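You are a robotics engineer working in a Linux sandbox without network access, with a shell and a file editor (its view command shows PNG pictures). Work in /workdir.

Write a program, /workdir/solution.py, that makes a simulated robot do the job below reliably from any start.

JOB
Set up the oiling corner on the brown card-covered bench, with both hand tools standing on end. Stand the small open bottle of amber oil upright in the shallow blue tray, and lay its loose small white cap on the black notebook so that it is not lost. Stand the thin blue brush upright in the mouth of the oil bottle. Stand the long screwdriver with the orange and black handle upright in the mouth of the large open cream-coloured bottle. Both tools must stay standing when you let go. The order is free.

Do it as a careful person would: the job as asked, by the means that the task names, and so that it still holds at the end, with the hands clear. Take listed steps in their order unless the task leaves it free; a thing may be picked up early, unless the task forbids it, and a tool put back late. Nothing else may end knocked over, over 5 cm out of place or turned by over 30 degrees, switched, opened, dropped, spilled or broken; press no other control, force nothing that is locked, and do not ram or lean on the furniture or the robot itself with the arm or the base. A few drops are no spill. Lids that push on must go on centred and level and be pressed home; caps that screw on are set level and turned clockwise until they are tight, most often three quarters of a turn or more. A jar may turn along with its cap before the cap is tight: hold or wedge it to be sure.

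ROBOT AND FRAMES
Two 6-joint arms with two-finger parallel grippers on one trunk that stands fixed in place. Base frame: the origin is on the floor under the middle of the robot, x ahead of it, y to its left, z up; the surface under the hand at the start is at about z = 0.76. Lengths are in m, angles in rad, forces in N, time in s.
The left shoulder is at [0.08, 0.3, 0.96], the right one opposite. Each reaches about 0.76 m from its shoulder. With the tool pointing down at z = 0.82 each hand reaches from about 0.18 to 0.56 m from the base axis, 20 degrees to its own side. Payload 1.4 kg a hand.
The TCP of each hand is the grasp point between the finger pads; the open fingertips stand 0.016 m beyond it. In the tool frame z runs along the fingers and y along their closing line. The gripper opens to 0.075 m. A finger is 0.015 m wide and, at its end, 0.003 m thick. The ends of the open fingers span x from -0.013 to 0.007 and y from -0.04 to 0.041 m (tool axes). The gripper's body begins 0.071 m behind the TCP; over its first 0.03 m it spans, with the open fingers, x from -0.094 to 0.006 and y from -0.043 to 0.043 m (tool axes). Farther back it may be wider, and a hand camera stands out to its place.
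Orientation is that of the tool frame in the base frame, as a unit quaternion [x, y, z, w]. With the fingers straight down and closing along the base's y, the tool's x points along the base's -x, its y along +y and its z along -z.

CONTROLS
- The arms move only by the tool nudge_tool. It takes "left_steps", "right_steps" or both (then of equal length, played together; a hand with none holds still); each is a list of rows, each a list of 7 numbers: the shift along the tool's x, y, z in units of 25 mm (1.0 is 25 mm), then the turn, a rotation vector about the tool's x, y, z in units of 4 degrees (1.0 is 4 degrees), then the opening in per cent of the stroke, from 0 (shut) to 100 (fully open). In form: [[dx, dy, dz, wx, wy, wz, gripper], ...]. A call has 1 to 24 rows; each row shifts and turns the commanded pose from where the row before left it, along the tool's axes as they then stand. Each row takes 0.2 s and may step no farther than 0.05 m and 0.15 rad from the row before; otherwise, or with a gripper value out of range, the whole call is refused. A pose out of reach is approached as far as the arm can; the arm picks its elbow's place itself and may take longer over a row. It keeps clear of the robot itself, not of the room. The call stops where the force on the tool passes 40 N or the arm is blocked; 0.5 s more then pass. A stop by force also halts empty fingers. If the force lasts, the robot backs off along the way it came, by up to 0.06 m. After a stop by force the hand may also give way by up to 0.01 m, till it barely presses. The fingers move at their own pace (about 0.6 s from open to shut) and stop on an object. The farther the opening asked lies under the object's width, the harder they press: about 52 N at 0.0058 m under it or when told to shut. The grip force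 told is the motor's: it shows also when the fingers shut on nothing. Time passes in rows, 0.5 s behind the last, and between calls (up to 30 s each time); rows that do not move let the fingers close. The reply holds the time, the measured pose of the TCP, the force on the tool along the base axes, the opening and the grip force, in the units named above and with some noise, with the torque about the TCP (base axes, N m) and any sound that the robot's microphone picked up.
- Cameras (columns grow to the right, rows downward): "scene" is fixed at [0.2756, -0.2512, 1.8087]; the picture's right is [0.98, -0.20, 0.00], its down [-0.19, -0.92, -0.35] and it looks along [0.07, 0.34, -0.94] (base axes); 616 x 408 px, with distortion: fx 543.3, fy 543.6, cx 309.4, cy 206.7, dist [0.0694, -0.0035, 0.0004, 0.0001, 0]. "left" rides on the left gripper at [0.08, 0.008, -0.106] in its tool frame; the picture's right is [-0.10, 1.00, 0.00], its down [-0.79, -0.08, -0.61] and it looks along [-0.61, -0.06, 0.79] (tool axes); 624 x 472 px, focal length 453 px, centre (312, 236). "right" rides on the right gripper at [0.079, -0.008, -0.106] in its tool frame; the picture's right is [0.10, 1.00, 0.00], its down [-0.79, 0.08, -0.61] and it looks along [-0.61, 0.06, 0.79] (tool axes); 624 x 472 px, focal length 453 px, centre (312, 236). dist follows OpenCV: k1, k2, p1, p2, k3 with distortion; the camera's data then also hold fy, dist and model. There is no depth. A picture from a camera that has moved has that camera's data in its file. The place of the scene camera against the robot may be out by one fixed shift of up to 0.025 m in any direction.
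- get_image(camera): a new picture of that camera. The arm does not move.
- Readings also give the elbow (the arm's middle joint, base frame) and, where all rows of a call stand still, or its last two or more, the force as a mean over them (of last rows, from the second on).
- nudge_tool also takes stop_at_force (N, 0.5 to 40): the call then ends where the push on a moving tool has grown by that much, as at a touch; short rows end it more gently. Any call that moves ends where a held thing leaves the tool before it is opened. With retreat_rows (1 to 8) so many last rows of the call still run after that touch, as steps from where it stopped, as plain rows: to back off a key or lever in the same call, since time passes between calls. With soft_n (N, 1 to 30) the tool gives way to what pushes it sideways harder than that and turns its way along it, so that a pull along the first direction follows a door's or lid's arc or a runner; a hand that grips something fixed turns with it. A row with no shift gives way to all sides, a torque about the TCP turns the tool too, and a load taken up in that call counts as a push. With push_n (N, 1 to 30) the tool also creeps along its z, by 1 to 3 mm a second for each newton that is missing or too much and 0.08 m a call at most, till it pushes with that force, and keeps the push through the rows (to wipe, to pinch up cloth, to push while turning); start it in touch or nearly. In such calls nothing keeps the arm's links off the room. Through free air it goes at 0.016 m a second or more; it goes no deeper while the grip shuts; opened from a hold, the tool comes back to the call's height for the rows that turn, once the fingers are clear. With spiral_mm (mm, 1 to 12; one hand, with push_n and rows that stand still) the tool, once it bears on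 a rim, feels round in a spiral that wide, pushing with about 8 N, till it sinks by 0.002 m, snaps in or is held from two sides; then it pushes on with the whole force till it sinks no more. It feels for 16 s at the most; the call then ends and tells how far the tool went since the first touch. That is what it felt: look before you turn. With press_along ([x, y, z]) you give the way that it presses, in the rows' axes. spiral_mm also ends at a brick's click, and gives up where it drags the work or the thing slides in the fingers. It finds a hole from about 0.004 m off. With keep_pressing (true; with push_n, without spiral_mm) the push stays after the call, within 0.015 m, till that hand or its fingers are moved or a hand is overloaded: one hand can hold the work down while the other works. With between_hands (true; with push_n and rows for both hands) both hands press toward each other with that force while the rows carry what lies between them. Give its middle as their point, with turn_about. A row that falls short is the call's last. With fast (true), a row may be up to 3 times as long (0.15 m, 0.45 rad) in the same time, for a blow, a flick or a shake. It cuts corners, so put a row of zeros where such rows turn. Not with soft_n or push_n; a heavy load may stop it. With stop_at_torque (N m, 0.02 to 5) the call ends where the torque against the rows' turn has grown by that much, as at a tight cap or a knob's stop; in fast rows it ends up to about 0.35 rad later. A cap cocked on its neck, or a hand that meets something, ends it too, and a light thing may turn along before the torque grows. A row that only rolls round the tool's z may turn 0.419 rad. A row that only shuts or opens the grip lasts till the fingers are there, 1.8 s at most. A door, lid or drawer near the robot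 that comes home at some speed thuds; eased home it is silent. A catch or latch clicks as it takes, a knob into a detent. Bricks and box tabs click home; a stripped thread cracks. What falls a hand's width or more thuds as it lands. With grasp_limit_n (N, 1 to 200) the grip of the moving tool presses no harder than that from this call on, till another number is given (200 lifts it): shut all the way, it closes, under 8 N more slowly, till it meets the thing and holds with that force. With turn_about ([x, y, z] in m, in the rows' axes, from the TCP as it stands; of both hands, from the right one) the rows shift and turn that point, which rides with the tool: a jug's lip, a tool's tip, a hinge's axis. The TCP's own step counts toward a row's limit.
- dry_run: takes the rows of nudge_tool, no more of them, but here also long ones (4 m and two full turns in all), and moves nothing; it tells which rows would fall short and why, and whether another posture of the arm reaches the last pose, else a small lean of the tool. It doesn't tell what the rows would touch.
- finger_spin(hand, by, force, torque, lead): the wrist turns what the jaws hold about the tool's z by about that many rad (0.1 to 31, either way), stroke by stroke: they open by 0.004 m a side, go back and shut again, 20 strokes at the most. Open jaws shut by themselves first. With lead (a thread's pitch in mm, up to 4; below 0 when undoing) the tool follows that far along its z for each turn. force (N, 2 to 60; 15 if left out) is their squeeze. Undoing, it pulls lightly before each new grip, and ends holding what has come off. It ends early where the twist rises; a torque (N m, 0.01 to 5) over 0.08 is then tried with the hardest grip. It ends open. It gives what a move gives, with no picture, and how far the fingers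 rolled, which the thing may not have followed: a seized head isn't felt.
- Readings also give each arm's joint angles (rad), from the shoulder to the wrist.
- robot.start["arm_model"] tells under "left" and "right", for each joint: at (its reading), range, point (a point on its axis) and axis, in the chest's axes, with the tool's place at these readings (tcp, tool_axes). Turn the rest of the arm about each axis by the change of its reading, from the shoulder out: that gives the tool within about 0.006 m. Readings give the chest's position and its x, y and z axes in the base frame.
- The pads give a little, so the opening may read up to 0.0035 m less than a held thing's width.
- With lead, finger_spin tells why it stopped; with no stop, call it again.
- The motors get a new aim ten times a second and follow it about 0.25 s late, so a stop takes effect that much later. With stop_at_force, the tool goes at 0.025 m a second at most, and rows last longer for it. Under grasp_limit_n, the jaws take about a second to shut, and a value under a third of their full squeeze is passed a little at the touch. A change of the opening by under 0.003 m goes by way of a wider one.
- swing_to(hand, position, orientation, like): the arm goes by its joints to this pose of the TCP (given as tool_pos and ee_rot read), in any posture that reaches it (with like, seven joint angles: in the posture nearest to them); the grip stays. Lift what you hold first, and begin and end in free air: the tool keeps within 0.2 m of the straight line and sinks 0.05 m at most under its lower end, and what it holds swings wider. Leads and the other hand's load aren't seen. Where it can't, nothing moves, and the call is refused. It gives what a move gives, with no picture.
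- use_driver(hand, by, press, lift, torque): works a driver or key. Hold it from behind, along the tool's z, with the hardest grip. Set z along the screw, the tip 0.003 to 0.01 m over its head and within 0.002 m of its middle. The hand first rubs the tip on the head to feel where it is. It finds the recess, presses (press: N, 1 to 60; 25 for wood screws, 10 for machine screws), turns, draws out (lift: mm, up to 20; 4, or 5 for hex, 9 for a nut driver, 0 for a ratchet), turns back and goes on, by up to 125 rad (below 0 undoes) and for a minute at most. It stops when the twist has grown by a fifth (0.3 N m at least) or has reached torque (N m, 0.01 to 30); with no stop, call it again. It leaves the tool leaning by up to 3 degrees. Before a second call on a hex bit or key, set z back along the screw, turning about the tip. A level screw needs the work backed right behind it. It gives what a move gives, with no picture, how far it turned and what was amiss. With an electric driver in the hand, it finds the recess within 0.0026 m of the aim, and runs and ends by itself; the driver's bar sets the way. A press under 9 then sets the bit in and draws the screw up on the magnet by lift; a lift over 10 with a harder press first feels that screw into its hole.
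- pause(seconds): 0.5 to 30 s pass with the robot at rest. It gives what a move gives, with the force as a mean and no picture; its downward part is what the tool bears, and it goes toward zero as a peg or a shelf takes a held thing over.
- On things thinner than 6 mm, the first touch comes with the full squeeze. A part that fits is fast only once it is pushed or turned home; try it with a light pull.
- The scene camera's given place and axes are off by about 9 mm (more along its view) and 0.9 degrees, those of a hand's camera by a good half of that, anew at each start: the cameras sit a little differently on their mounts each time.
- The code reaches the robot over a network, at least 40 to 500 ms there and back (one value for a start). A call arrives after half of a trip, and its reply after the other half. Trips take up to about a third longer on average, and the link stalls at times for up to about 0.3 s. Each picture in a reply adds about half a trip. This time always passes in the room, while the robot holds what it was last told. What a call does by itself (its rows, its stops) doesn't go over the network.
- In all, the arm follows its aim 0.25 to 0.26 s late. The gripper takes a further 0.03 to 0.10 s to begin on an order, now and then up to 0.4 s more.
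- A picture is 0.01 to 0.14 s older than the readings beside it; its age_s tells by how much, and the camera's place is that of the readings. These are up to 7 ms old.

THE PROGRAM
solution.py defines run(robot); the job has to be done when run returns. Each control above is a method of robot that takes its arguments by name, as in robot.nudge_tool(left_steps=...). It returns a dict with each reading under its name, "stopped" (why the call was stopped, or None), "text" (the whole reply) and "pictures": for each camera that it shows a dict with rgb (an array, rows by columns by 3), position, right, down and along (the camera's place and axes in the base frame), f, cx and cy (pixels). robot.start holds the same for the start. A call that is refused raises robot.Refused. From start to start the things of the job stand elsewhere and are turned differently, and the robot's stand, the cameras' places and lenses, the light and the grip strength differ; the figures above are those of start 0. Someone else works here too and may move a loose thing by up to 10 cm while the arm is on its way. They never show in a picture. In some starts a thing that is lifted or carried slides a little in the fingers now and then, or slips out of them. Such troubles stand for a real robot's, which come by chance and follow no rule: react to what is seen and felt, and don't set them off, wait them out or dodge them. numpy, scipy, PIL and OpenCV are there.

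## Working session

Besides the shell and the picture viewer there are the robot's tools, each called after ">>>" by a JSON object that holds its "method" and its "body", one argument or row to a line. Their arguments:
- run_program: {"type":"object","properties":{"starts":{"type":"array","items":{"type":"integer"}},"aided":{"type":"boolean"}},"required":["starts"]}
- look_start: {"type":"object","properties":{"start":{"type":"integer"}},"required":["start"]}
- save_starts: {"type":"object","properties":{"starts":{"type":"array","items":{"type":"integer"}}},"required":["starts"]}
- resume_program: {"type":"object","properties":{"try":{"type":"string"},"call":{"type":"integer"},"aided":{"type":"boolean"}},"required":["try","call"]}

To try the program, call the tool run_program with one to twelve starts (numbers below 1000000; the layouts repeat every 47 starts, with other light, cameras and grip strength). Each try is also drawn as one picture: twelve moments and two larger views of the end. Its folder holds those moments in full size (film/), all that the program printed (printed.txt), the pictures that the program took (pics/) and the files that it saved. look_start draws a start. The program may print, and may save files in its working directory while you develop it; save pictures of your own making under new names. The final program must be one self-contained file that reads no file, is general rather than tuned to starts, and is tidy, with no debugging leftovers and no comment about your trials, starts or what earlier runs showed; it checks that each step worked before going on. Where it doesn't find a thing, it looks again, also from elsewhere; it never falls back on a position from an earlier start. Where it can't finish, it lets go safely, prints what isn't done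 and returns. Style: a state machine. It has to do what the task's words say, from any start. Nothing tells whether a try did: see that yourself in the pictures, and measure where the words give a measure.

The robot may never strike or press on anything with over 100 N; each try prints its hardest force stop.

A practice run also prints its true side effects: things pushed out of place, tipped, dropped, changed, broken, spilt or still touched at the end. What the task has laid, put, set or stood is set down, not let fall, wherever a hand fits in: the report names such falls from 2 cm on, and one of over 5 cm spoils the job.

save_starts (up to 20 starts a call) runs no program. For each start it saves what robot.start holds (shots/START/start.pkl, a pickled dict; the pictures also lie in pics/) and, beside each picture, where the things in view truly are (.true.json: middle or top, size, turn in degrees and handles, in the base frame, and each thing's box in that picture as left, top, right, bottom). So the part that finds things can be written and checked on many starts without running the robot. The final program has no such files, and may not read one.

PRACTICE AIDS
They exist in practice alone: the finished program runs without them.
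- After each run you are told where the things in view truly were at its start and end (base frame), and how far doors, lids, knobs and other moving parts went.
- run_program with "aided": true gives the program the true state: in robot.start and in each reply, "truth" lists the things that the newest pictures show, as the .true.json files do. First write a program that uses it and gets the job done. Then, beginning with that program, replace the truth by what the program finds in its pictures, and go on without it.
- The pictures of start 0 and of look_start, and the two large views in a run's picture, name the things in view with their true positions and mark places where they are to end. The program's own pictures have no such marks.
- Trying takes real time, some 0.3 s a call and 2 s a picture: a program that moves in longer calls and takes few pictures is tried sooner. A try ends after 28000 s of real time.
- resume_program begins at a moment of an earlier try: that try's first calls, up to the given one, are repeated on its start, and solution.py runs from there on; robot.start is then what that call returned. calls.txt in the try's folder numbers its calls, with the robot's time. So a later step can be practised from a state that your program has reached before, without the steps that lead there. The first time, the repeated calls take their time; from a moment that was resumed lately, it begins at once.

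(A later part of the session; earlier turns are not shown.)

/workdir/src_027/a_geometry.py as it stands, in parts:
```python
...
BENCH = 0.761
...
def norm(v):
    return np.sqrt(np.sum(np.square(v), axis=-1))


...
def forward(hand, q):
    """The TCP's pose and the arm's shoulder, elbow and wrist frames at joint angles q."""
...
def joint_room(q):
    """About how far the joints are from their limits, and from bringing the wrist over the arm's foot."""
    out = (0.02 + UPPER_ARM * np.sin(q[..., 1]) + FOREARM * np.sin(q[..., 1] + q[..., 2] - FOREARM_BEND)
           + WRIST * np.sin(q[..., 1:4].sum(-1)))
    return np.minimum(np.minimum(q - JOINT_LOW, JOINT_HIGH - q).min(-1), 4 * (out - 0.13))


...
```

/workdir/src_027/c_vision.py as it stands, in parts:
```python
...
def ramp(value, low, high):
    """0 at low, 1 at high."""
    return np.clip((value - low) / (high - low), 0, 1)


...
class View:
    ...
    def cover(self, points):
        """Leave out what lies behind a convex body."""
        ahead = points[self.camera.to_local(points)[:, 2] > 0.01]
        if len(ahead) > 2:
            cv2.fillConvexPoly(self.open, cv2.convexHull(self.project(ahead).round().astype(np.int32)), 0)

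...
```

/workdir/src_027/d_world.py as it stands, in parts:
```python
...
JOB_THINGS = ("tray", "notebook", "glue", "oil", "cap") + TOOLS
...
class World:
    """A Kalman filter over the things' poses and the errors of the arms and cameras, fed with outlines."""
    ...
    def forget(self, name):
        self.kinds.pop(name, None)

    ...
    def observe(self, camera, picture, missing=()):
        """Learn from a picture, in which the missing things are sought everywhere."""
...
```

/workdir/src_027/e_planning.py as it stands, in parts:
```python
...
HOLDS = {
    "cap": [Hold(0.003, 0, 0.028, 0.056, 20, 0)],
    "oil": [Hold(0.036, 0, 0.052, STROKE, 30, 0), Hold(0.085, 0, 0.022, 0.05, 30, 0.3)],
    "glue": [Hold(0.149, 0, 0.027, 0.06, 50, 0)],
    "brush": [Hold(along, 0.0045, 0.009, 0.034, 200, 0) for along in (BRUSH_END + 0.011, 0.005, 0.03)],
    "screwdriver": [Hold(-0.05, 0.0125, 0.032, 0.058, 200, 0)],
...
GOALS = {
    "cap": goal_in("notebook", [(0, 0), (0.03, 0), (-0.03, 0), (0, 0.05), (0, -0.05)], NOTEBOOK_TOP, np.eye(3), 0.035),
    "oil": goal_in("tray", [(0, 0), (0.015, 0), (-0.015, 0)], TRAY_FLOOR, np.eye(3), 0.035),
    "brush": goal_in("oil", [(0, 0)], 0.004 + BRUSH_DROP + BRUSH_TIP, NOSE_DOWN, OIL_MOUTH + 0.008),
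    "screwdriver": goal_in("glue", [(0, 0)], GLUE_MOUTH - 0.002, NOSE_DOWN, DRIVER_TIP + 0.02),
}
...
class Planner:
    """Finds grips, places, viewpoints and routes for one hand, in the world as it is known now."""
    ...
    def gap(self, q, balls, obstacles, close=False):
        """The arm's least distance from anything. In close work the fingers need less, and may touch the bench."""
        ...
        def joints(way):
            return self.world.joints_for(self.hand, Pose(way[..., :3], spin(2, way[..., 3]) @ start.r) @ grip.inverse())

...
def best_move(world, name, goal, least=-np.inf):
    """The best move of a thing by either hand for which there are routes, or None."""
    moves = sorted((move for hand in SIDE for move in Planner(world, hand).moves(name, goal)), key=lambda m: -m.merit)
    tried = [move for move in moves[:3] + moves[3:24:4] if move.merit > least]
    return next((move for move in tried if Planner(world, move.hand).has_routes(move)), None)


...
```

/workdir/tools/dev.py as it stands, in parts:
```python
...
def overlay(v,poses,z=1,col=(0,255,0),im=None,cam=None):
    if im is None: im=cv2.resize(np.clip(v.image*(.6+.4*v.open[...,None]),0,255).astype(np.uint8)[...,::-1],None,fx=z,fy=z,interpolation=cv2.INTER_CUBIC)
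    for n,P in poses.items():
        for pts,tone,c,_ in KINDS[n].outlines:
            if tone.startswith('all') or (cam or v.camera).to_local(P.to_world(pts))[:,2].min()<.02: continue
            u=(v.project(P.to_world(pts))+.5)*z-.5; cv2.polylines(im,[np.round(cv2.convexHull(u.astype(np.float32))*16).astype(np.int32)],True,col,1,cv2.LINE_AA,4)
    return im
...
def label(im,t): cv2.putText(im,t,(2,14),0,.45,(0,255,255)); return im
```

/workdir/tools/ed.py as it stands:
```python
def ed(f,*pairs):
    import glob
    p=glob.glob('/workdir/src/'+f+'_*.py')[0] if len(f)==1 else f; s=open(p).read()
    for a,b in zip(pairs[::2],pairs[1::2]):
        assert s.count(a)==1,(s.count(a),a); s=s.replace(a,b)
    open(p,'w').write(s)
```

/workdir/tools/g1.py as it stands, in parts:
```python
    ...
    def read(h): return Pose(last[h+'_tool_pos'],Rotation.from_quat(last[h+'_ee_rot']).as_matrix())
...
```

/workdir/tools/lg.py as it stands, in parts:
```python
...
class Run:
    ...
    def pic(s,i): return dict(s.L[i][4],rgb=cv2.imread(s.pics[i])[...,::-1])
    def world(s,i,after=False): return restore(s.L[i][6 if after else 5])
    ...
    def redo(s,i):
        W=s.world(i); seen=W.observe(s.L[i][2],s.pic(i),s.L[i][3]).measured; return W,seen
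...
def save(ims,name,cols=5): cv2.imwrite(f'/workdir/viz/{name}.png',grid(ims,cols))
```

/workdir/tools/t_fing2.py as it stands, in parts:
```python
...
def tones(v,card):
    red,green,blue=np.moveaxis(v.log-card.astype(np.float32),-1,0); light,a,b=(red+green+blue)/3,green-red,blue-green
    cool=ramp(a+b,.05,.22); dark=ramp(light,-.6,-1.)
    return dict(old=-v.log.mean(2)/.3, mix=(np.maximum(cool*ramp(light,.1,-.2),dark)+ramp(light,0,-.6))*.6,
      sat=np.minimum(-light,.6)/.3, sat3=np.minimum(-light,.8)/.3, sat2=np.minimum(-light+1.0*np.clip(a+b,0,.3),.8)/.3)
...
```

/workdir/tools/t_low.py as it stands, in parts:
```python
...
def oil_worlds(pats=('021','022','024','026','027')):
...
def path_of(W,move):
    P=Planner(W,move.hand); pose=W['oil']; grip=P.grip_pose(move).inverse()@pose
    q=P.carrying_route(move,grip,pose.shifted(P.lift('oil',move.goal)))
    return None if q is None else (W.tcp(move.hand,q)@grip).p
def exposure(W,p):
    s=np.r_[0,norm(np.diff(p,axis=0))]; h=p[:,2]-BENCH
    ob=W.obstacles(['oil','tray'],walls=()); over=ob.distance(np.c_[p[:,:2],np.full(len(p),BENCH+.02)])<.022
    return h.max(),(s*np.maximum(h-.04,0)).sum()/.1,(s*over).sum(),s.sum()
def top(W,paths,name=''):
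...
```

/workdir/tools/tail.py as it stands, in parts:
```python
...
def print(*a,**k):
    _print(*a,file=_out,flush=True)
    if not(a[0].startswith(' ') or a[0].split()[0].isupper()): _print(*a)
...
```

View /workdir/viz/a.png

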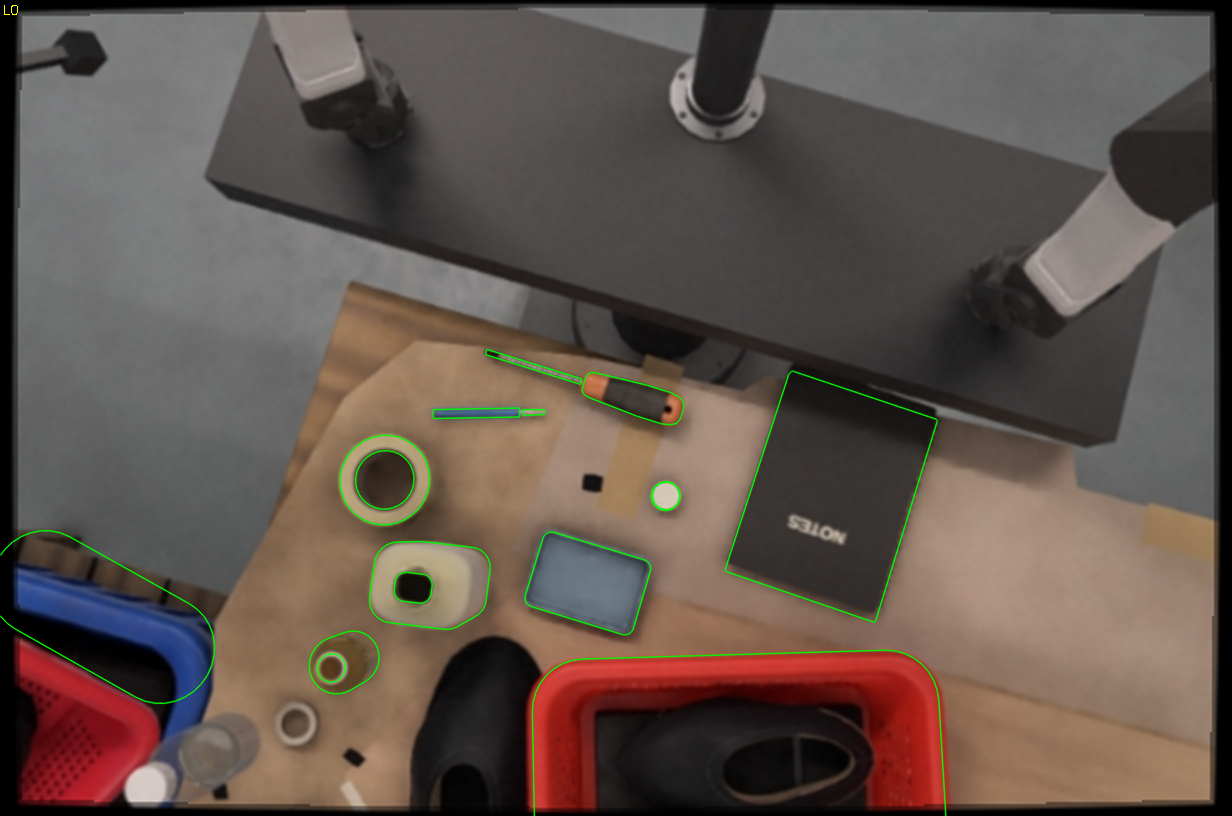

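```bash
cd /workdir/tools; export OMP_NUM_THREADS=1 OPENBLAS_NUM_THREADS=1; cat > t_by2.py <<'EOF'
exec(open('/workdir/tools/lg.py').read())
# redo the first scene look of logged runs
seen=set()
for d in sorted(x.split('/')[-1] for a in sys.argv[1:] for x in glob.glob('/workdir/runs/'+a+('' if 'start' in a else '*')) if glob.glob(x+'/log.pkl')):
    if d[9:] in seen: continue
    seen.add(d[9:]); R=Run(d); W,_=R.redo(0); t=W['tray'].p; out=[]
    for n,o in(('tape',(-.038,-.21)),('basket',(.157,.186)),('shoe',(.19,-.054))):
        if n not in W.kinds: out.append(n+' MISSING'); continue
        e=(W[n].p-t)[:2]-o
        out.append('%s %.2f %2.0f%s'%(n[:3],W.report[n][0],norm(e)*1e3,' BAD' if norm(e)>.03 else ''))
    print(d,*out,'not %.2f scr %.2f'%(W.report['notebook'][0],W.report['screwdriver'][0]),sep=' | ')
EOF
python t_by2.py 017 018 021 022 023 024 026 027 > /tmp/before.txt &
sleep 3
cat > e_tmp.py <<'EOF'
from ed import ed
ed('c',"black=ramp(light, -0.2, -0.5) * ramp(a, -0.15, 0),","black=ramp(light, -0.2, -0.5) * ramp(a, -0.15, 0) * ramp(a + b, 1.0, 0.75),")
ed('d',"""        plain.blockers, plain.least_shown = None, 0.75
""","""        plain.blockers, plain.least_shown = None, 0.75 if name in JOB_THINGS else 0.55
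""")
EOF
python e_tmp.py; python t_by2.py 017 018 021 022 023 024 026 027 > /tmp/after.txt; wait; paste /tmp/before.txt <(cut -d'|' -f2- /tmp/after.txt)
```

```text
017_start11 | tap 0.97  1 | bas 1.00  2 | sho 0.89  4 | not 0.74 scr 0.84	 tap 0.97  1 | bas 1.00  2 | sho 0.89  4 | not 0.74 scr 0.84
017_start14 | tap 0.99  2 | bas 0.93  3 | sho 0.90  1 | not 0.97 scr 0.80	 tap 0.99  2 | bas 0.93  3 | sho 0.90  1 | not 0.97 scr 0.80
017_start17 | tap 0.97  3 | bas 0.82  3 | sho 0.92  7 | not 0.94 scr 0.77	 tap 0.97  3 | bas 0.82  3 | sho 0.92  7 | not 0.94 scr 0.77
017_start23 | tap 0.98  1 | bas 1.00  2 | sho 0.88  0 | not 0.99 scr 0.78	 tap 0.98  1 | bas 1.00  2 | sho 0.88  0 | not 0.99 scr 0.78
017_start3 | tap 0.97  3 | bas 0.99  5 | sho 0.91  2 | not 0.98 scr 0.82	 tap 0.97  3 | bas 0.99  5 | sho 0.91  2 | not 0.98 scr 0.82
017_start9 | tap 0.85  1 | bas 0.98  1 | sho 0.89  6 | not 0.92 scr 0.72	 tap 0.85  1 | bas 0.98  1 | sho 0.89  6 | not 0.92 scr 0.72
018_start10 | tap 0.93  2 | bas 1.00  3 | sho 0.79  8 | not 0.99 scr 0.76	 tap 0.93  2 | bas 1.00  3 | sho 0.79  8 | not 0.99 scr 0.76
018_start13 | tap 0.95  1 | bas 0.87  1 | sho 0.86  5 | not 0.99 scr 0.78	 tap 0.95  1 | bas 0.87  1 | sho 0.86  5 | not 0.99 scr 0.78
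018_start18 | tap 0.99  4 | bas 1.00  4 | sho 0.93  7 | not 0.82 scr 0.88	 tap 0.99  4 | bas 1.00  4 | sho 0.93  7 | not 0.82 scr 0.88
018_start4 | tap 1.00  1 | bas 0.98  1 | sho 0.90  2 | not 0.84 scr 0.77	 tap 1.00  1 | bas 0.98  1 | sho 0.90  2 | not 0.84 scr 0.77
018_start5 | tap 0.98  3 | bas 0.97  4 | sho 0.82  8 | not 0.99 scr 0.88	 tap 0.98  3 | bas 0.97  4 | sho 0.82  8 | not 0.99 scr 0.88
018_start7 | tap 1.00  2 | bas 0.98  3 | sho 0.84  3 | not 0.99 scr 0.77	 tap 1.00  2 | bas 0.98  3 | sho 0.84  3 | not 0.99 scr 0.77
021_start16 | tap 0.92  3 | bas 0.93  5 | sho 0.88  1 | not 0.98 scr 0.81	 tap 0.92  3 | bas 0.93  5 | sho 0.88  1 | not 0.98 scr 0.81
021_start2 | tap 0.99  5 | bas 0.78  4 | sho 0.78 387 BAD | not 0.79 scr 0.87	 tap 0.99  5 | bas 0.78  4 | sho 0.84  8 | not 0.79 scr 0.87
021_start6 | tap 0.99  3 | bas 0.55  6 | sho 0.66  6 | not 0.92 scr 0.87	 tap 0.99  3 | bas 0.55  6 | sho 0.66  6 | not 0.92 scr 0.87
021_start8 | tap 0.73  4 | bas 0.80  6 | sho 0.73 15 | not 0.98 scr 0.80	 tap 0.73  4 | bas 0.80  6 | sho 0.73 15 | not 0.98 scr 0.80
022_start15 | tap 0.93  1 | bas 1.00  3 | sho 0.93  1 | not 0.83 scr 0.89	 tap 0.93  1 | bas 1.00  3 | sho 0.93  1 | not 0.83 scr 0.89
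022_start19 | tap 0.93  3 | bas 0.99  0 | sho 0.92  2 | not 1.00 scr 0.83	 tap 0.93  3 | bas 0.99  0 | sho 0.92  2 | not 1.00 scr 0.83
022_start20 | tap 0.93  3 | bas 0.91  7 | sho 0.92  2 | not 0.97 scr 0.90	 tap 0.93  3 | bas 0.90  7 | sho 0.92  2 | not 0.97 scr 0.90
022_start21 | tap 0.98  3 | bas 0.98  4 | sho 0.83  8 | not 1.00 scr 0.77	 tap 0.98  3 | bas 0.98  4 | sho 0.83  8 | not 1.00 scr 0.77
022_start22 | tap 0.99  3 | bas 0.90  3 | sho 0.96  5 | not 0.76 scr 0.90	 tap 0.99  3 | bas 0.90  3 | sho 0.96  5 | not 0.76 scr 0.90
022_start24 | tap 0.98  2 | bas 0.97  3 | sho 0.94  6 | not 0.87 scr 0.86	 tap 0.98  2 | bas 0.97  3 | sho 0.94  6 | not 0.87 scr 0.86
022_start25 | tap 0.96  2 | bas 0.85  1 | sho 0.88  3 | not 0.99 scr 0.80	 tap 0.96  2 | bas 0.85  1 | sho 0.88  3 | not 0.99 scr 0.80
022_start26 | tap 0.91  9 | bas 1.00  8 | sho 0.81  8 | not 0.76 scr 0.85	 tap 0.91  9 | bas 1.00  8 | sho 0.81  8 | not 0.76 scr 0.85
022_start27 | tap 0.86  1 | bas 0.99  4 | sho 0.91  6 | not 0.89 scr 0.76	 tap 0.86  1 | bas 0.99  4 | sho 0.91  6 | not 0.89 scr 0.76
022_start28 | tap 0.96  1 | bas 0.92  3 | sho 0.90  3 | not 0.98 scr 0.90	 tap 0.96  1 | bas 0.92  3 | sho 0.90  3 | not 0.98 scr 0.90
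023_start29 | tap 0.97  1 | bas 1.00  2 | sho 0.92  5 | not 0.90 scr 0.84	 tap 0.97  1 | bas 1.00  2 | sho 0.92  5 | not 0.90 scr 0.84
023_start30 | tap 0.94  2 | bas 1.00  3 | sho 0.95  5 | not 0.79 scr 0.79	 tap 0.94  2 | bas 1.00  3 | sho 0.95  5 | not 0.79 scr 0.79
024_start31 | tap 0.96  3 | bas 0.97  2 | sho 0.85  6 | not 0.97 scr 0.78	 tap 0.96  3 | bas 0.97  2 | sho 0.85  6 | not 0.97 scr 0.78
024_start32 | tap 0.88  1 | bas 1.00  1 | sho 0.91  6 | not 0.99 scr 0.82	 tap 0.88  1 | bas 1.00  1 | sho 0.91  6 | not 0.99 scr 0.82
024_start33 | tap 0.93  4 | bas 0.86  4 | sho 0.92  7 | not 0.91 scr 0.81	 tap 0.93  4 | bas 0.86  4 | sho 0.92  7 | not 0.91 scr 0.81
024_start34 | tap 0.90  4 | bas 0.75  3 | sho 0.86  4 | not 0.96 scr 0.78	 tap 0.90  4 | bas 0.75  3 | sho 0.70 14 | not 0.96 scr 0.78
024_start35 | tap 0.94  4 | bas 1.00  4 | sho 0.89  2 | not 0.91 scr 0.81	 tap 0.94  4 | bas 1.00  4 | sho 0.89  2 | not 0.91 scr 0.81
024_start36 | tap 0.97  0 | bas 0.99  2 | sho 0.90  5 | not 0.90 scr 0.73	 tap 0.97  0 | bas 0.99  2 | sho 0.90  5 | not 0.90 scr 0.73
024_start37 | tap 0.93  4 | bas 0.94  3 | sho 0.86 12 | not 0.98 scr 0.80	 tap 0.93  4 | bas 0.93  3 | sho 0.86  9 | not 0.98 scr 0.80
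024_start38 | tap 0.95  4 | bas 0.91  5 | sho 0.83  9 | not 0.75 scr 0.80	 tap 0.95  4 | bas 0.91  5 | sho 0.83  9 | not 0.75 scr 0.80
026_start48 | tap 0.99  0 | bas 0.99  1 | sho 0.92  4 | not 0.97 scr 0.82	 tap 0.99  0 | bas 0.99  1 | sho 0.92  4 | not 0.97 scr 0.82
026_start50 | tap 0.82  2 | bas 0.86  2 | sho 0.94  7 | not 1.00 scr 0.77	 tap 0.82  2 | bas 0.86  2 | sho 0.94  7 | not 1.00 scr 0.77
026_start54 | tap 0.97  4 | bas 0.93  3 | sho 0.92  2 | not 0.87 scr 0.82	 tap 0.97  4 | bas 0.93  3 | sho 0.92  2 | not 0.87 scr 0.82
026_start56 | tap 0.98  2 | bas 0.99  1 | sho 0.91  4 | not 0.93 scr 0.74	 tap 0.98  2 | bas 0.99  1 | sho 0.91  4 | not 0.93 scr 0.74
026_start57 | tap 0.95  2 | bas 1.00  3 | sho 0.88  5 | not 1.00 scr 0.79	 tap 0.95  2 | bas 1.00  3 | sho 0.88  5 | not 1.00 scr 0.79
026_start61 | tap 0.95  2 | bas 0.97  1 | sho 0.86  5 | not 0.97 scr 0.84	 tap 0.95  2 | bas 0.97  1 | sho 0.86  5 | not 0.97 scr 0.84
026_start65 | tap 0.97  6 | bas 0.89  4 | sho 0.81  8 | not 0.80 scr 0.84	 tap 0.97  6 | bas 0.89  4 | sho 0.81  8 | not 0.80 scr 0.84
026_start70 | tap 0.95  2 | bas 0.99  4 | sho 0.97  6 | not 0.98 scr 0.87	 tap 0.95  2 | bas 0.99  4 | sho 0.97  6 | not 0.98 scr 0.87
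027_start75 | tap 0.94  4 | bas 0.62  5 | sho 0.96  2 | not 0.99 scr 0.85	 tap 0.94  4 | bas 0.62  5 | sho 0.96  2 | not 0.99 scr 0.85
```

```bash
cd /workdir/tools; export OMP_NUM_THREADS=1 OPENBLAS_NUM_THREADS=1; cat > t_by3.py <<'EOF'
exec(open('/workdir/tools/lg.py').read())
# would the survey's hand pictures find a bystander that the scene picture missed?
seen=set()
for d in sorted(x.split('/')[-1] for a in sys.argv[1:] for x in glob.glob('/workdir/runs/'+a+('' if 'start' in a else '*')) if glob.glob(x+'/log.pkl')):
    R=Run(d); c=[s for s in R.S if s[2]=='choose'][0][1]; out=collections.defaultdict(list); t0=time.process_time(); k=0
    for i,L in enumerate(R.L):
        if L[1]>c or L[2]=='scene': continue
        W=R.world(i); t=W['tray'].p; k+=1
        for n in('tape','basket','shoe'): W.forget(n)
        W.observe(L[2],R.pic(i),['tape','basket','shoe'])
        for n,o in(('tape',(-.038,-.21)),('basket',(.157,.186)),('shoe',(.19,-.054))):
            if n in W.kinds: out[n].append('L%d %.2f/%.0f'%(i,W.report[n][0],norm((W[n].p-t)[:2]-o)*1e3))
    print(d,'%.1fs'%((time.process_time()-t0)/k),*['%s: %s'%(n,' '.join(out[n])) for n in('tape','basket','shoe')],sep=' | ')
EOF
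python t_by3.py 027 > /tmp/a.txt & python t_by3.py 026 > /tmp/b.txt; wait; cat /tmp/a.txt /tmp/b.txt
```

```text
027_start13 | 1.1s | tape: L5 0.76/4 L8 0.93/1 L9 0.94/4 | basket: L7 0.55/37 | shoe: L2 0.73/47 L8 0.83/8 L10 0.68/9
027_start14 | 0.8s | tape: L3 0.96/5 L8 1.00/3 L10 0.85/0 | basket:  | shoe: L2 0.63/5 L5 0.78/19 L10 0.85/7
027_start48 | 0.9s | tape: L3 0.94/1 L4 0.83/3 L5 0.82/1 L7 0.73/7 L10 0.67/2 | basket:  | shoe: L2 0.78/31 L5 0.76/4 L7 0.83/18 L10 0.70/77
027_start5 | 1.0s | tape: L5 0.78/2 L8 0.93/3 | basket:  | shoe: L2 0.74/87 L5 0.85/9 L7 0.80/32 L8 0.86/319 L10 0.79/277
027_start54 | 0.9s | tape:  | basket: L7 0.62/69 | shoe: L2 0.80/21 L5 0.85/6 L10 0.92/10
027_start56 | 0.9s | tape: L2 0.79/14 L3 0.99/3 L4 0.95/5 L6 0.99/3 L8 0.91/3 | basket:  | shoe: L2 0.82/20 L5 0.95/10 L7 0.67/17 L10 0.92/2 L11 0.69/346
027_start70 | 1.1s | tape: L5 0.94/2 L8 0.95/4 | basket: L8 0.64/83 | shoe: L7 0.81/246
027_start75 | 0.8s | tape: L5 0.90/2 | basket: L7 0.56/70 | shoe: L3 0.64/459 L5 0.85/51 L7 0.87/30 L10 0.71/13
026_start48 | 1.0s | tape: L4 0.74/2 L8 0.88/5 L9 0.74/2 | basket:  | shoe: L2 0.70/42 L5 0.80/3 L7 0.78/26 L8 0.77/15 L10 0.64/321
026_start50 | 1.1s | tape: L4 0.99/1 L9 0.86/4 | basket:  | shoe: L2 0.67/40 L5 0.71/6 L8 0.77/17 L11 0.62/336
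026_start54 | 0.9s | tape: L5 0.62/4 | basket:  | shoe: L2 0.85/28 L5 0.75/10 L6 0.65/521 L7 0.63/21 L9 0.67/371 L10 0.98/12
026_start56 | 1.0s | tape: L2 0.80/14 L3 0.97/3 L4 0.66/4 L8 0.86/2 L9 0.93/4 | basket: L8 0.67/9 | shoe: L2 0.82/20 L7 0.76/12 L8 0.64/85 L10 0.88/8
026_start57 | 1.0s | tape: L3 0.91/4 L4 0.74/4 L5 0.66/3 L8 1.00/3 L9 0.72/3 L10 1.00/1 | basket: L8 0.56/25 | shoe: L2 0.74/31 L7 0.87/21 L8 0.82/346 L10 0.92/9 L11 0.65/331
026_start61 | 1.1s | tape: L3 1.00/1 L8 0.97/2 | basket:  | shoe: L2 0.79/20 L5 0.85/15 L7 0.75/27 L8 0.73/101 L10 0.95/4
026_start65 | 1.4s | tape: L2 0.86/13 L3 0.64/7 L5 0.86/5 L8 1.00/2 | basket:  | shoe: L2 0.84/28 L8 0.70/312 L10 0.79/5
026_start70 | 1.3s | tape: L5 0.91/0 L8 0.75/3 L10 0.78/3 | basket: L7 0.56/49 L8 0.65/68 | shoe: L3 0.66/345 L8 0.64/16 L11 0.70/493
```

```bash
cd /workdir/tools; export OMP_NUM_THREADS=1 OPENBLAS_NUM_THREADS=1; cat > /tmp/a.py <<'EOF'
exec(open('/workdir/tools/lg.py').read())
ims=[]
for d in ('021_start6','027_start75','024_start34','021_start8'):
    R=Run(d); W,_=R.redo(0); v=W.last_view
    ims.append(label(overlay(v,{n:W[n] for n in W.kinds},1),d))
    ims.append(cv2.cvtColor((np.dstack([v.tones['black'],0*v.tones['black'],v.tones['red']])*255).astype(np.uint8),cv2.COLOR_RGB2BGR)[...,::-1].copy())
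save(ims,'a',2)
EOF
python /tmp/a.py
```

```text
(no output)
```

View /workdir/viz/a.png

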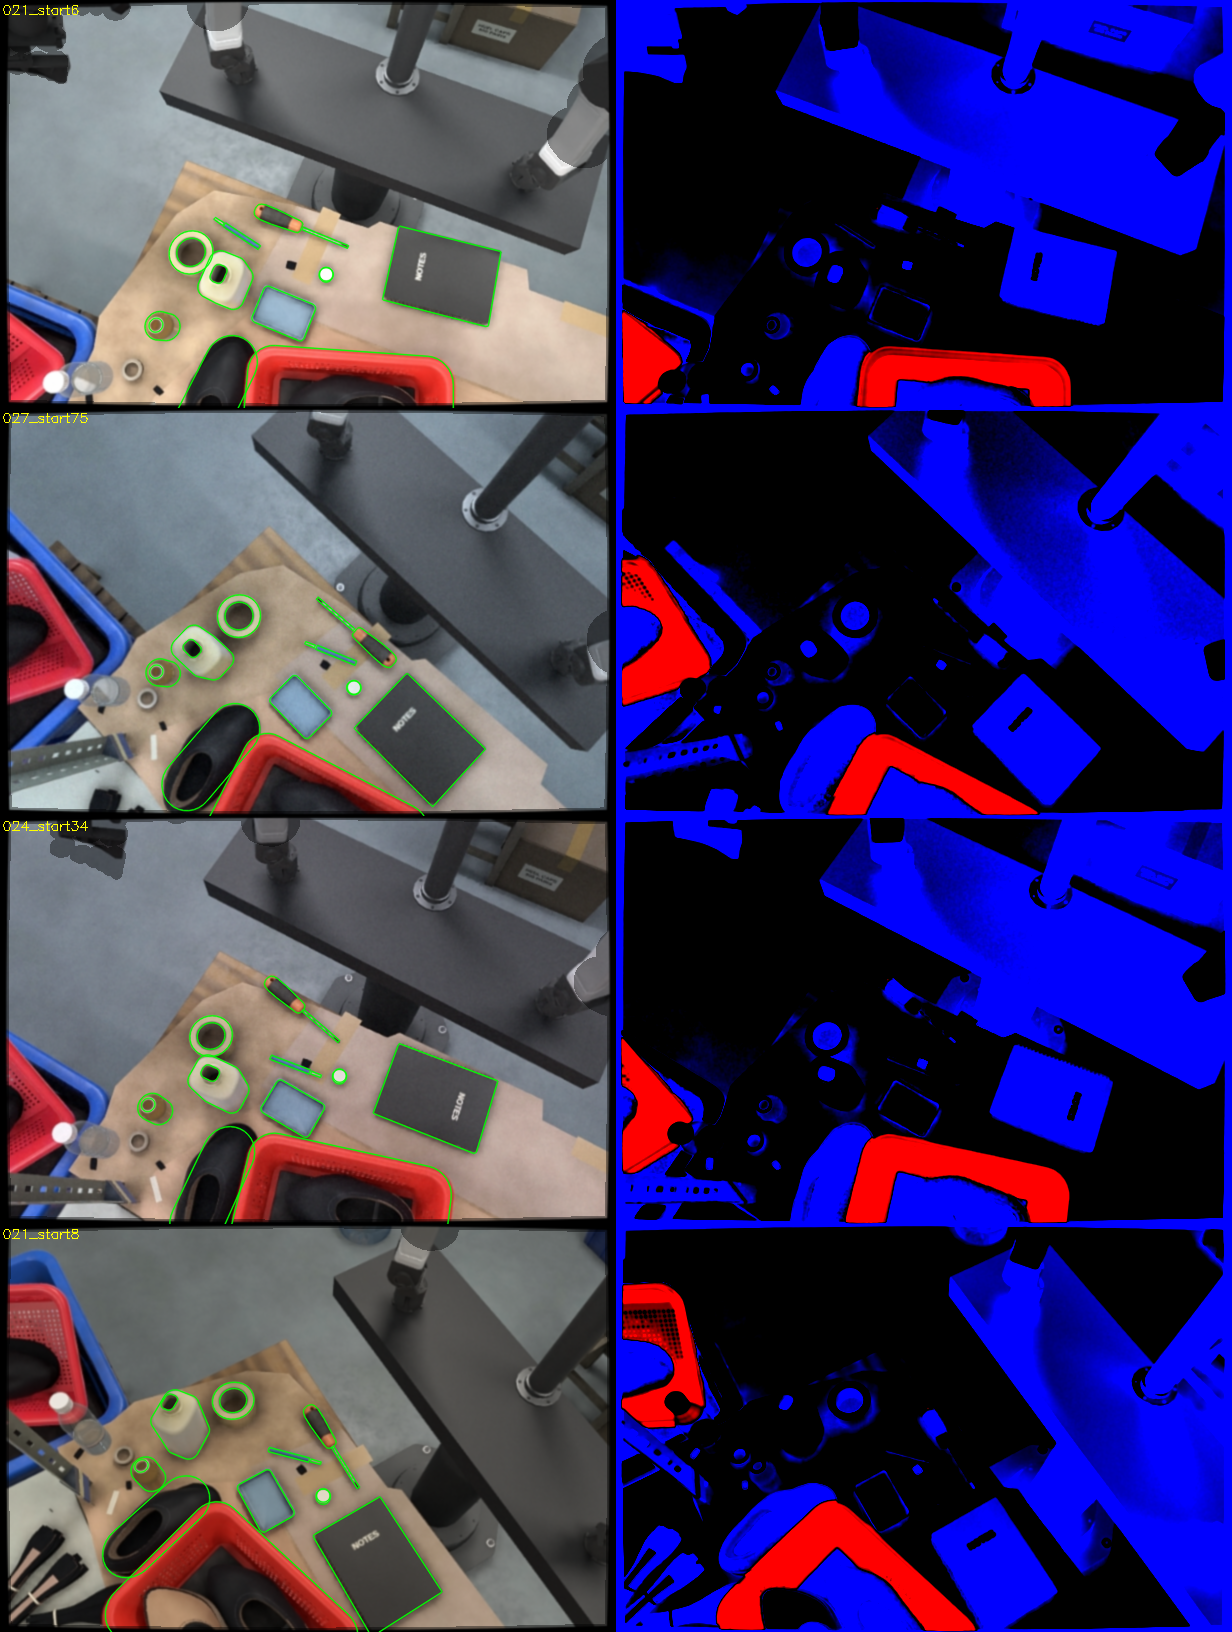

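```bash
cd /workdir/tools; export OMP_NUM_THREADS=1 OPENBLAS_NUM_THREADS=1; cat > e_tmp.py <<'EOF'
from ed import ed
ed('d',"""        plain.blockers, plain.least_shown = None, 0.75 if name in JOB_THINGS else 0.55
""","""        plain.blockers, plain.least_shown = None, 0.75
""","""        plain.blockers, plain.least_shown = view.blockers, 0.6
""","""        plain.blockers, plain.least_shown = view.blockers, 0.6 if name in JOB_THINGS else 0.33
""")
EOF
python e_tmp.py
cat > t_by4.py <<'EOF'
exec(open('/workdir/tools/lg.py').read())
# first scene look with everything beyond tray.x + cut blanked
cut=float(sys.argv[1]); seen=set(); res=collections.defaultdict(list)
view0=World.view
for d in sorted(x.split('/')[-1] for a in sys.argv[2:] for x in glob.glob('/workdir/runs/'+a+('' if 'start' in a else '*')) if glob.glob(x+'/log.pkl')):
    if d[9:] in seen: continue
    seen.add(d[9:]); R=Run(d); W=R.world(0,True); t=W['tray'].p
    def view(self,c,p):
        v=view0(self,c,p); v.cover(np.array([[x,y,BENCH+.05] for x in(t[0]+cut,1.3) for y in(-.9,.9)])); return v
    World.view=view
    for n in('basket','shoe'): W.forget(n)
    W.observe('scene',R.pic(0),['basket','shoe'])
    for n,o in(('basket',(.157,.186)),('shoe',(.19,-.054))):
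        res[n].append('--' if n not in W.kinds else '%.0f'%(norm((W[n].p-t)[:2]-o)*1e3))
for n in res: print(cut,n,' '.join(res[n]))
EOF
(python t_by4.py 1.0 021 022 024 027; python t_by4.py .2 021 022 024 027) > /tmp/a.txt & (python t_by4.py .16 021 022 024 027; python t_by4.py .12 021 022 024 027) > /tmp/b.txt; wait; cat /tmp/a.txt /tmp/b.txt
```

```text
1.0 basket 2 6 4 4 6 6 4 1 7 4 3 3 2 8 3 4 2 1 6 3 5 2 2 5 4 2 3 1 4 5
1.0 shoe 5 2 10 3 7 15 3 2 4 7 7 7 2 12 7 3 9 6 8 6 2 6 13 7 2 4 2 2 6 3
0.2 basket 5 13 4 4 6 7 4 4 7 5 2 3 4 6 6 5 3 4 8 2 4 5 2 8 4 3 7 3 7 5
0.2 shoe 8 25 11 11 12 -- 10 11 8 543 10 10 9 -- 12 9 12 12 14 9 13 10 14 6 12 9 8 10 9 12
0.16 basket 5 13 5 4 6 6 4 3 7 5 3 5 4 6 6 5 2 4 9 2 4 5 3 9 4 4 7 3 7 5
0.16 shoe 500 704 462 501 464 -- 8 679 -- 543 474 -- -- -- -- 15 460 -- 470 473 514 22 -- -- 466 -- 463 -- 699 466
0.12 basket 5 13 5 4 7 7 4 4 7 6 3 5 4 4 6 5 2 3 9 3 4 5 4 8 3 4 8 3 8 7
0.12 shoe 500 704 462 500 464 -- 463 679 -- 543 474 -- -- -- -- 459 460 -- 470 473 514 -- -- -- 467 -- 463 -- 699 465
```

```bash
cd /workdir/tools; export OMP_NUM_THREADS=1 OPENBLAS_NUM_THREADS=1; cat > e_tmp.py <<'EOF'
from ed import ed
ed('d',"""            free &= np.any(near, 0)
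""","""            free &= np.any(near, 0) & (points[:, 0] > 0.3)
""")
EOF
python e_tmp.py
cat > t_low2.py <<'EOF'
__name__='x'; exec(open('/workdir/tools/t_low.py').read())
VIAS,LOW,TRIES,GENS=int(sys.argv[1]),float(sys.argv[2]),int(sys.argv[3]),int(sys.argv[4]); COMFORT=float(sys.argv[5])
def route(self, start, end, balls, obstacles, joints=lambda way: way, scale=0.35, low=0.0):
    if low!=6: return route0(self,start,end,balls,obstacles,joints,scale,low)
    n=VIAS+1
    def joints_along(vias, count):
        corners = np.concatenate([np.broadcast_to(start, vias[..., :1, :].shape), vias, np.broadcast_to(end, vias[..., :1, :].shape)], -2)
        at = np.linspace(0, n, n * count + 1)
        return joints(np.array([np.interp(at, range(n+1), row) for row in np.eye(n+1)]).T @ corners)
    def least(q): return np.minimum((end_gaps - 0.003 + 0.05 * norm(q[..., None, :] - ends)).min(-1), 0.014)
    def cost(vias):
        q = joints_along(vias, 27//n)
        steps, gaps = norm(np.diff(q, axis=-2)), self.gap(q, balls, obstacles)
        faults = 40 * ramp(gaps, COMFORT, COMFORT-.2) + 400 * np.maximum(least(q) - gaps, 0) + 30 * np.maximum(0.1 - joint_room(q), 0)
        z=forward(self.hand, q)[0].p[..., 2]
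        faults += LOW * np.maximum(z - z[...,-1:],0)**2/.1
        return (steps * (1 + faults[..., 1:] + faults[..., :-1]) + 3 * steps ** 2).sum(-1)
    ends = joints(np.array([start, end])); end_gaps = self.gap(ends, balls, obstacles)
    straight = start + (end - start) * np.arange(1,n)[:,None]/n; found=[]
    for boldness in (1.0, 2.0, 1.0,2.0,1.5,1.5)[:TRIES]:
        best, spread = straight[None], np.full(straight.shape, boldness) * scale
        for _ in range(GENS):
            tried = np.vstack([best, best.mean(0) + spread * self.random.standard_normal((90,) + straight.shape)])
            best = tried[np.argsort(cost(tried))[:10]]
            spread = 0.8 * best.std(0) + 0.25 * spread
        q = joints_along(best[0], 90//n); gaps = self.gap(q, balls, obstacles)
        if ((gaps - least(q)).min() > -0.002 and joint_room(q).min() > min(joint_room(ends).min(), 0.04) - 0.01 and norm(np.diff(q, axis=0)).max() < 0.2):
            found.append((cost(best[:1])[0],q))
    return min(found,key=lambda x:x[0])[1] if found else None
route0=Planner.route; E=[]; E1=[]; ims=[]
for d,W in list(oil_worlds())[::2]:
    Planner.route=route0; m=best_move(W,'oil',GOALS['oil']); p0=path_of(W,m)
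    Planner.route=route; t=time.process_time(); p=path_of(W,m); t=time.process_time()-t
    moves=sorted(Planner(W,m.hand).moves('oil',GOALS['oil']),key=lambda m:-m.merit); alt=[]
    for hold in HOLDS['oil']:
        for x in [x for x in moves if x.hold is hold and x.merit>m.merit-.5][:7:3]:
            pp=path_of(W,x)
            if pp is not None: alt.append((exposure(W,pp)[1],x,pp))
    if p is None: print(d,'none'); continue
    a=min(alt,key=lambda x:x[0]) if alt else (0,m,p)
    E.append(exposure(W,p0)+exposure(W,p)+exposure(W,a[2])+(t,)); print(d,'w%d m%.2f'%(m.hold.width*1e3,m.merit),(np.array(E[-1])*1e3).round(0),'w%d m%.2f'%(a[1].hold.width*1e3,a[1].merit)); ims.append(top(W,[p0,p,a[2]],d))
print(sys.argv[1:],(np.mean(E,0)*1e3).round(0)); save(ims[:20],'low'+sys.argv[1],4)
EOF
python t_low2.py 2 40 4 9 .025 > /tmp/a.txt & python t_low2.py 3 40 4 14 .025 > /tmp/b.txt; wait; cat /tmp/a.txt /tmp/b.txt
```

```text
021_start13 w52 m1.76 [  80.  139.  189.  482.   77.   98.  126.  449.   76.   87.  132.  412. 1308.] w22 m1.49
021_start2 none
021_start6 none
022_start15 w52 m1.74 [  82.  125.  116.  473.   73.   96.  114.  447.   80.   79.  113.  426. 1230.] w22 m1.47
022_start20 w52 m1.71 [  88.  138.  146.  481.   81.   99.  138.  437.   78.   98.  139.  436. 1197.] w22 m1.39
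022_start22 w52 m1.82 [ 166.  427.  127.  507.   80.  100.  196.  487.   80.  100.  196.  487. 1216.] w52 m1.82
022_start25 w22 m1.30 [ 119.  171.  108.  338.   97.  116.   73.  305.  103.  113.  100.  300. 1272.] w22 m1.18
022_start27 w22 m1.26 [ 118.  162.  101.  340.  100.  113.   91.  310.  100.  113.   91.  310. 1200.] w22 m1.26
024_start31 w52 m1.80 [ 169.  313.  138.  448.   76.   99.  128.  459.   78.   91.  146.  459. 1763.] w52 m1.75
024_start33 w22 m1.26 [ 117.  166.   62.  366.   95.   97.    0.  349.   80.   62.    0.  324. 1576.] w22 m1.24
024_start35 w22 m1.50 [ 186.  286.  169.  404.   79.  124.  201.  549.   79.  124.  201.  549. 1663.] w22 m1.50
024_start37 none
026_start48 none
026_start54 w22 m1.43 [ 115.  119.    0.  302.   91.   73.    0.  285.   74.   49.    0.  279. 1648.] w22 m1.40
026_start57 w22 m1.14 [ 178.  314.  173.  417.   82.  140.  178.  695.   82.  140.  178.  695. 1711.] w22 m1.14
026_start65 w52 m1.87 [  78.  124.  223.  471.   80.  104.  221.  454.   75.   76.  184.  413. 1630.] w22 m1.60
['2', '40', '4', '9', '.025'] [ 124.  207.  129.  419.   84.  105.  122.  435.   82.   94.  123.  424. 1451.]
021_start13 w52 m1.76 [  80.  139.  189.  482.   73.   95.  129.  427.   74.   88.  130.  413. 1706.] w22 m1.49
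021_start2 w22 m1.50 [ 134.  166.    0.  371.   59.   36.    0.  285.   59.   36.    0.  285. 1707.] w22 m1.50
021_start6 w52 m1.77 [ 163.  339.    0.  426.   93.  122.   77.  346.   92.   85.   88.  283. 1683.] w22 m1.48
022_start15 w52 m1.74 [  82.  125.  116.  473.   78.   88.  111.  441.   78.   79.  113.  419. 1683.] w22 m1.47
022_start20 w52 m1.71 [  88.  138.  146.  481.   78.  100.  125.  457.   80.   95.  133.  443. 1643.] w22 m1.41
022_start22 w52 m1.82 [ 166.  427.  127.  507.   80.  104.  187.  491.   80.   97.  183.  492. 1743.] w52 m1.77
022_start25 w22 m1.30 [ 119.  171.  108.  338.  102.  115.    0.  310.   89.   89.    0.  308. 1665.] w22 m1.18
022_start27 w22 m1.26 [ 118.  162.  101.  340.  102.  110.   71.  323.  102.  110.   71.  323. 1652.] w22 m1.26
024_start31 w52 m1.80 [ 169.  313.  138.  448.   80.   89.  134.  440.   80.   89.  134.  440. 2115.] w52 m1.80
024_start33 w22 m1.26 [ 117.  166.   62.  366.   89.   89.    0.  331.   87.   80.    0.  324. 2443.] w22 m1.24
024_start35 w22 m1.50 [ 186.  286.  169.  404.   96.  124.  132.  326.   93.  123.  127.  328. 2268.] w22 m1.46
024_start37 w22 m1.39 [ 196.  554.  108.  544.   75.  136.  197.  614.   81.  117.  182.  611. 2270.] w22 m1.38
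026_start48 w22 m1.27 [ 158.  433.  143.  512.   79.  137.  175.  658.   81.   99.  190.  542. 2360.] w22 m1.05
026_start54 w22 m1.43 [ 115.  119.    0.  302.   82.   66.    0.  282.   64.   29.    0.  271. 2183.] w22 m1.40
026_start57 w22 m1.14 [ 178.  314.  173.  417.   75.  130.  168.  577.   75.  130.  168.  577. 2193.] w22 m1.14
026_start65 w52 m1.87 [  78.  124.  223.  471.   78.   93.  211.  454.   78.   87.  203.  401. 2177.] w22 m1.60
['3', '40', '4', '14', '.025'] [ 134.  248.  113.  430.   82.  102.  107.  423.   81.   90.  108.  404. 1968.]
```

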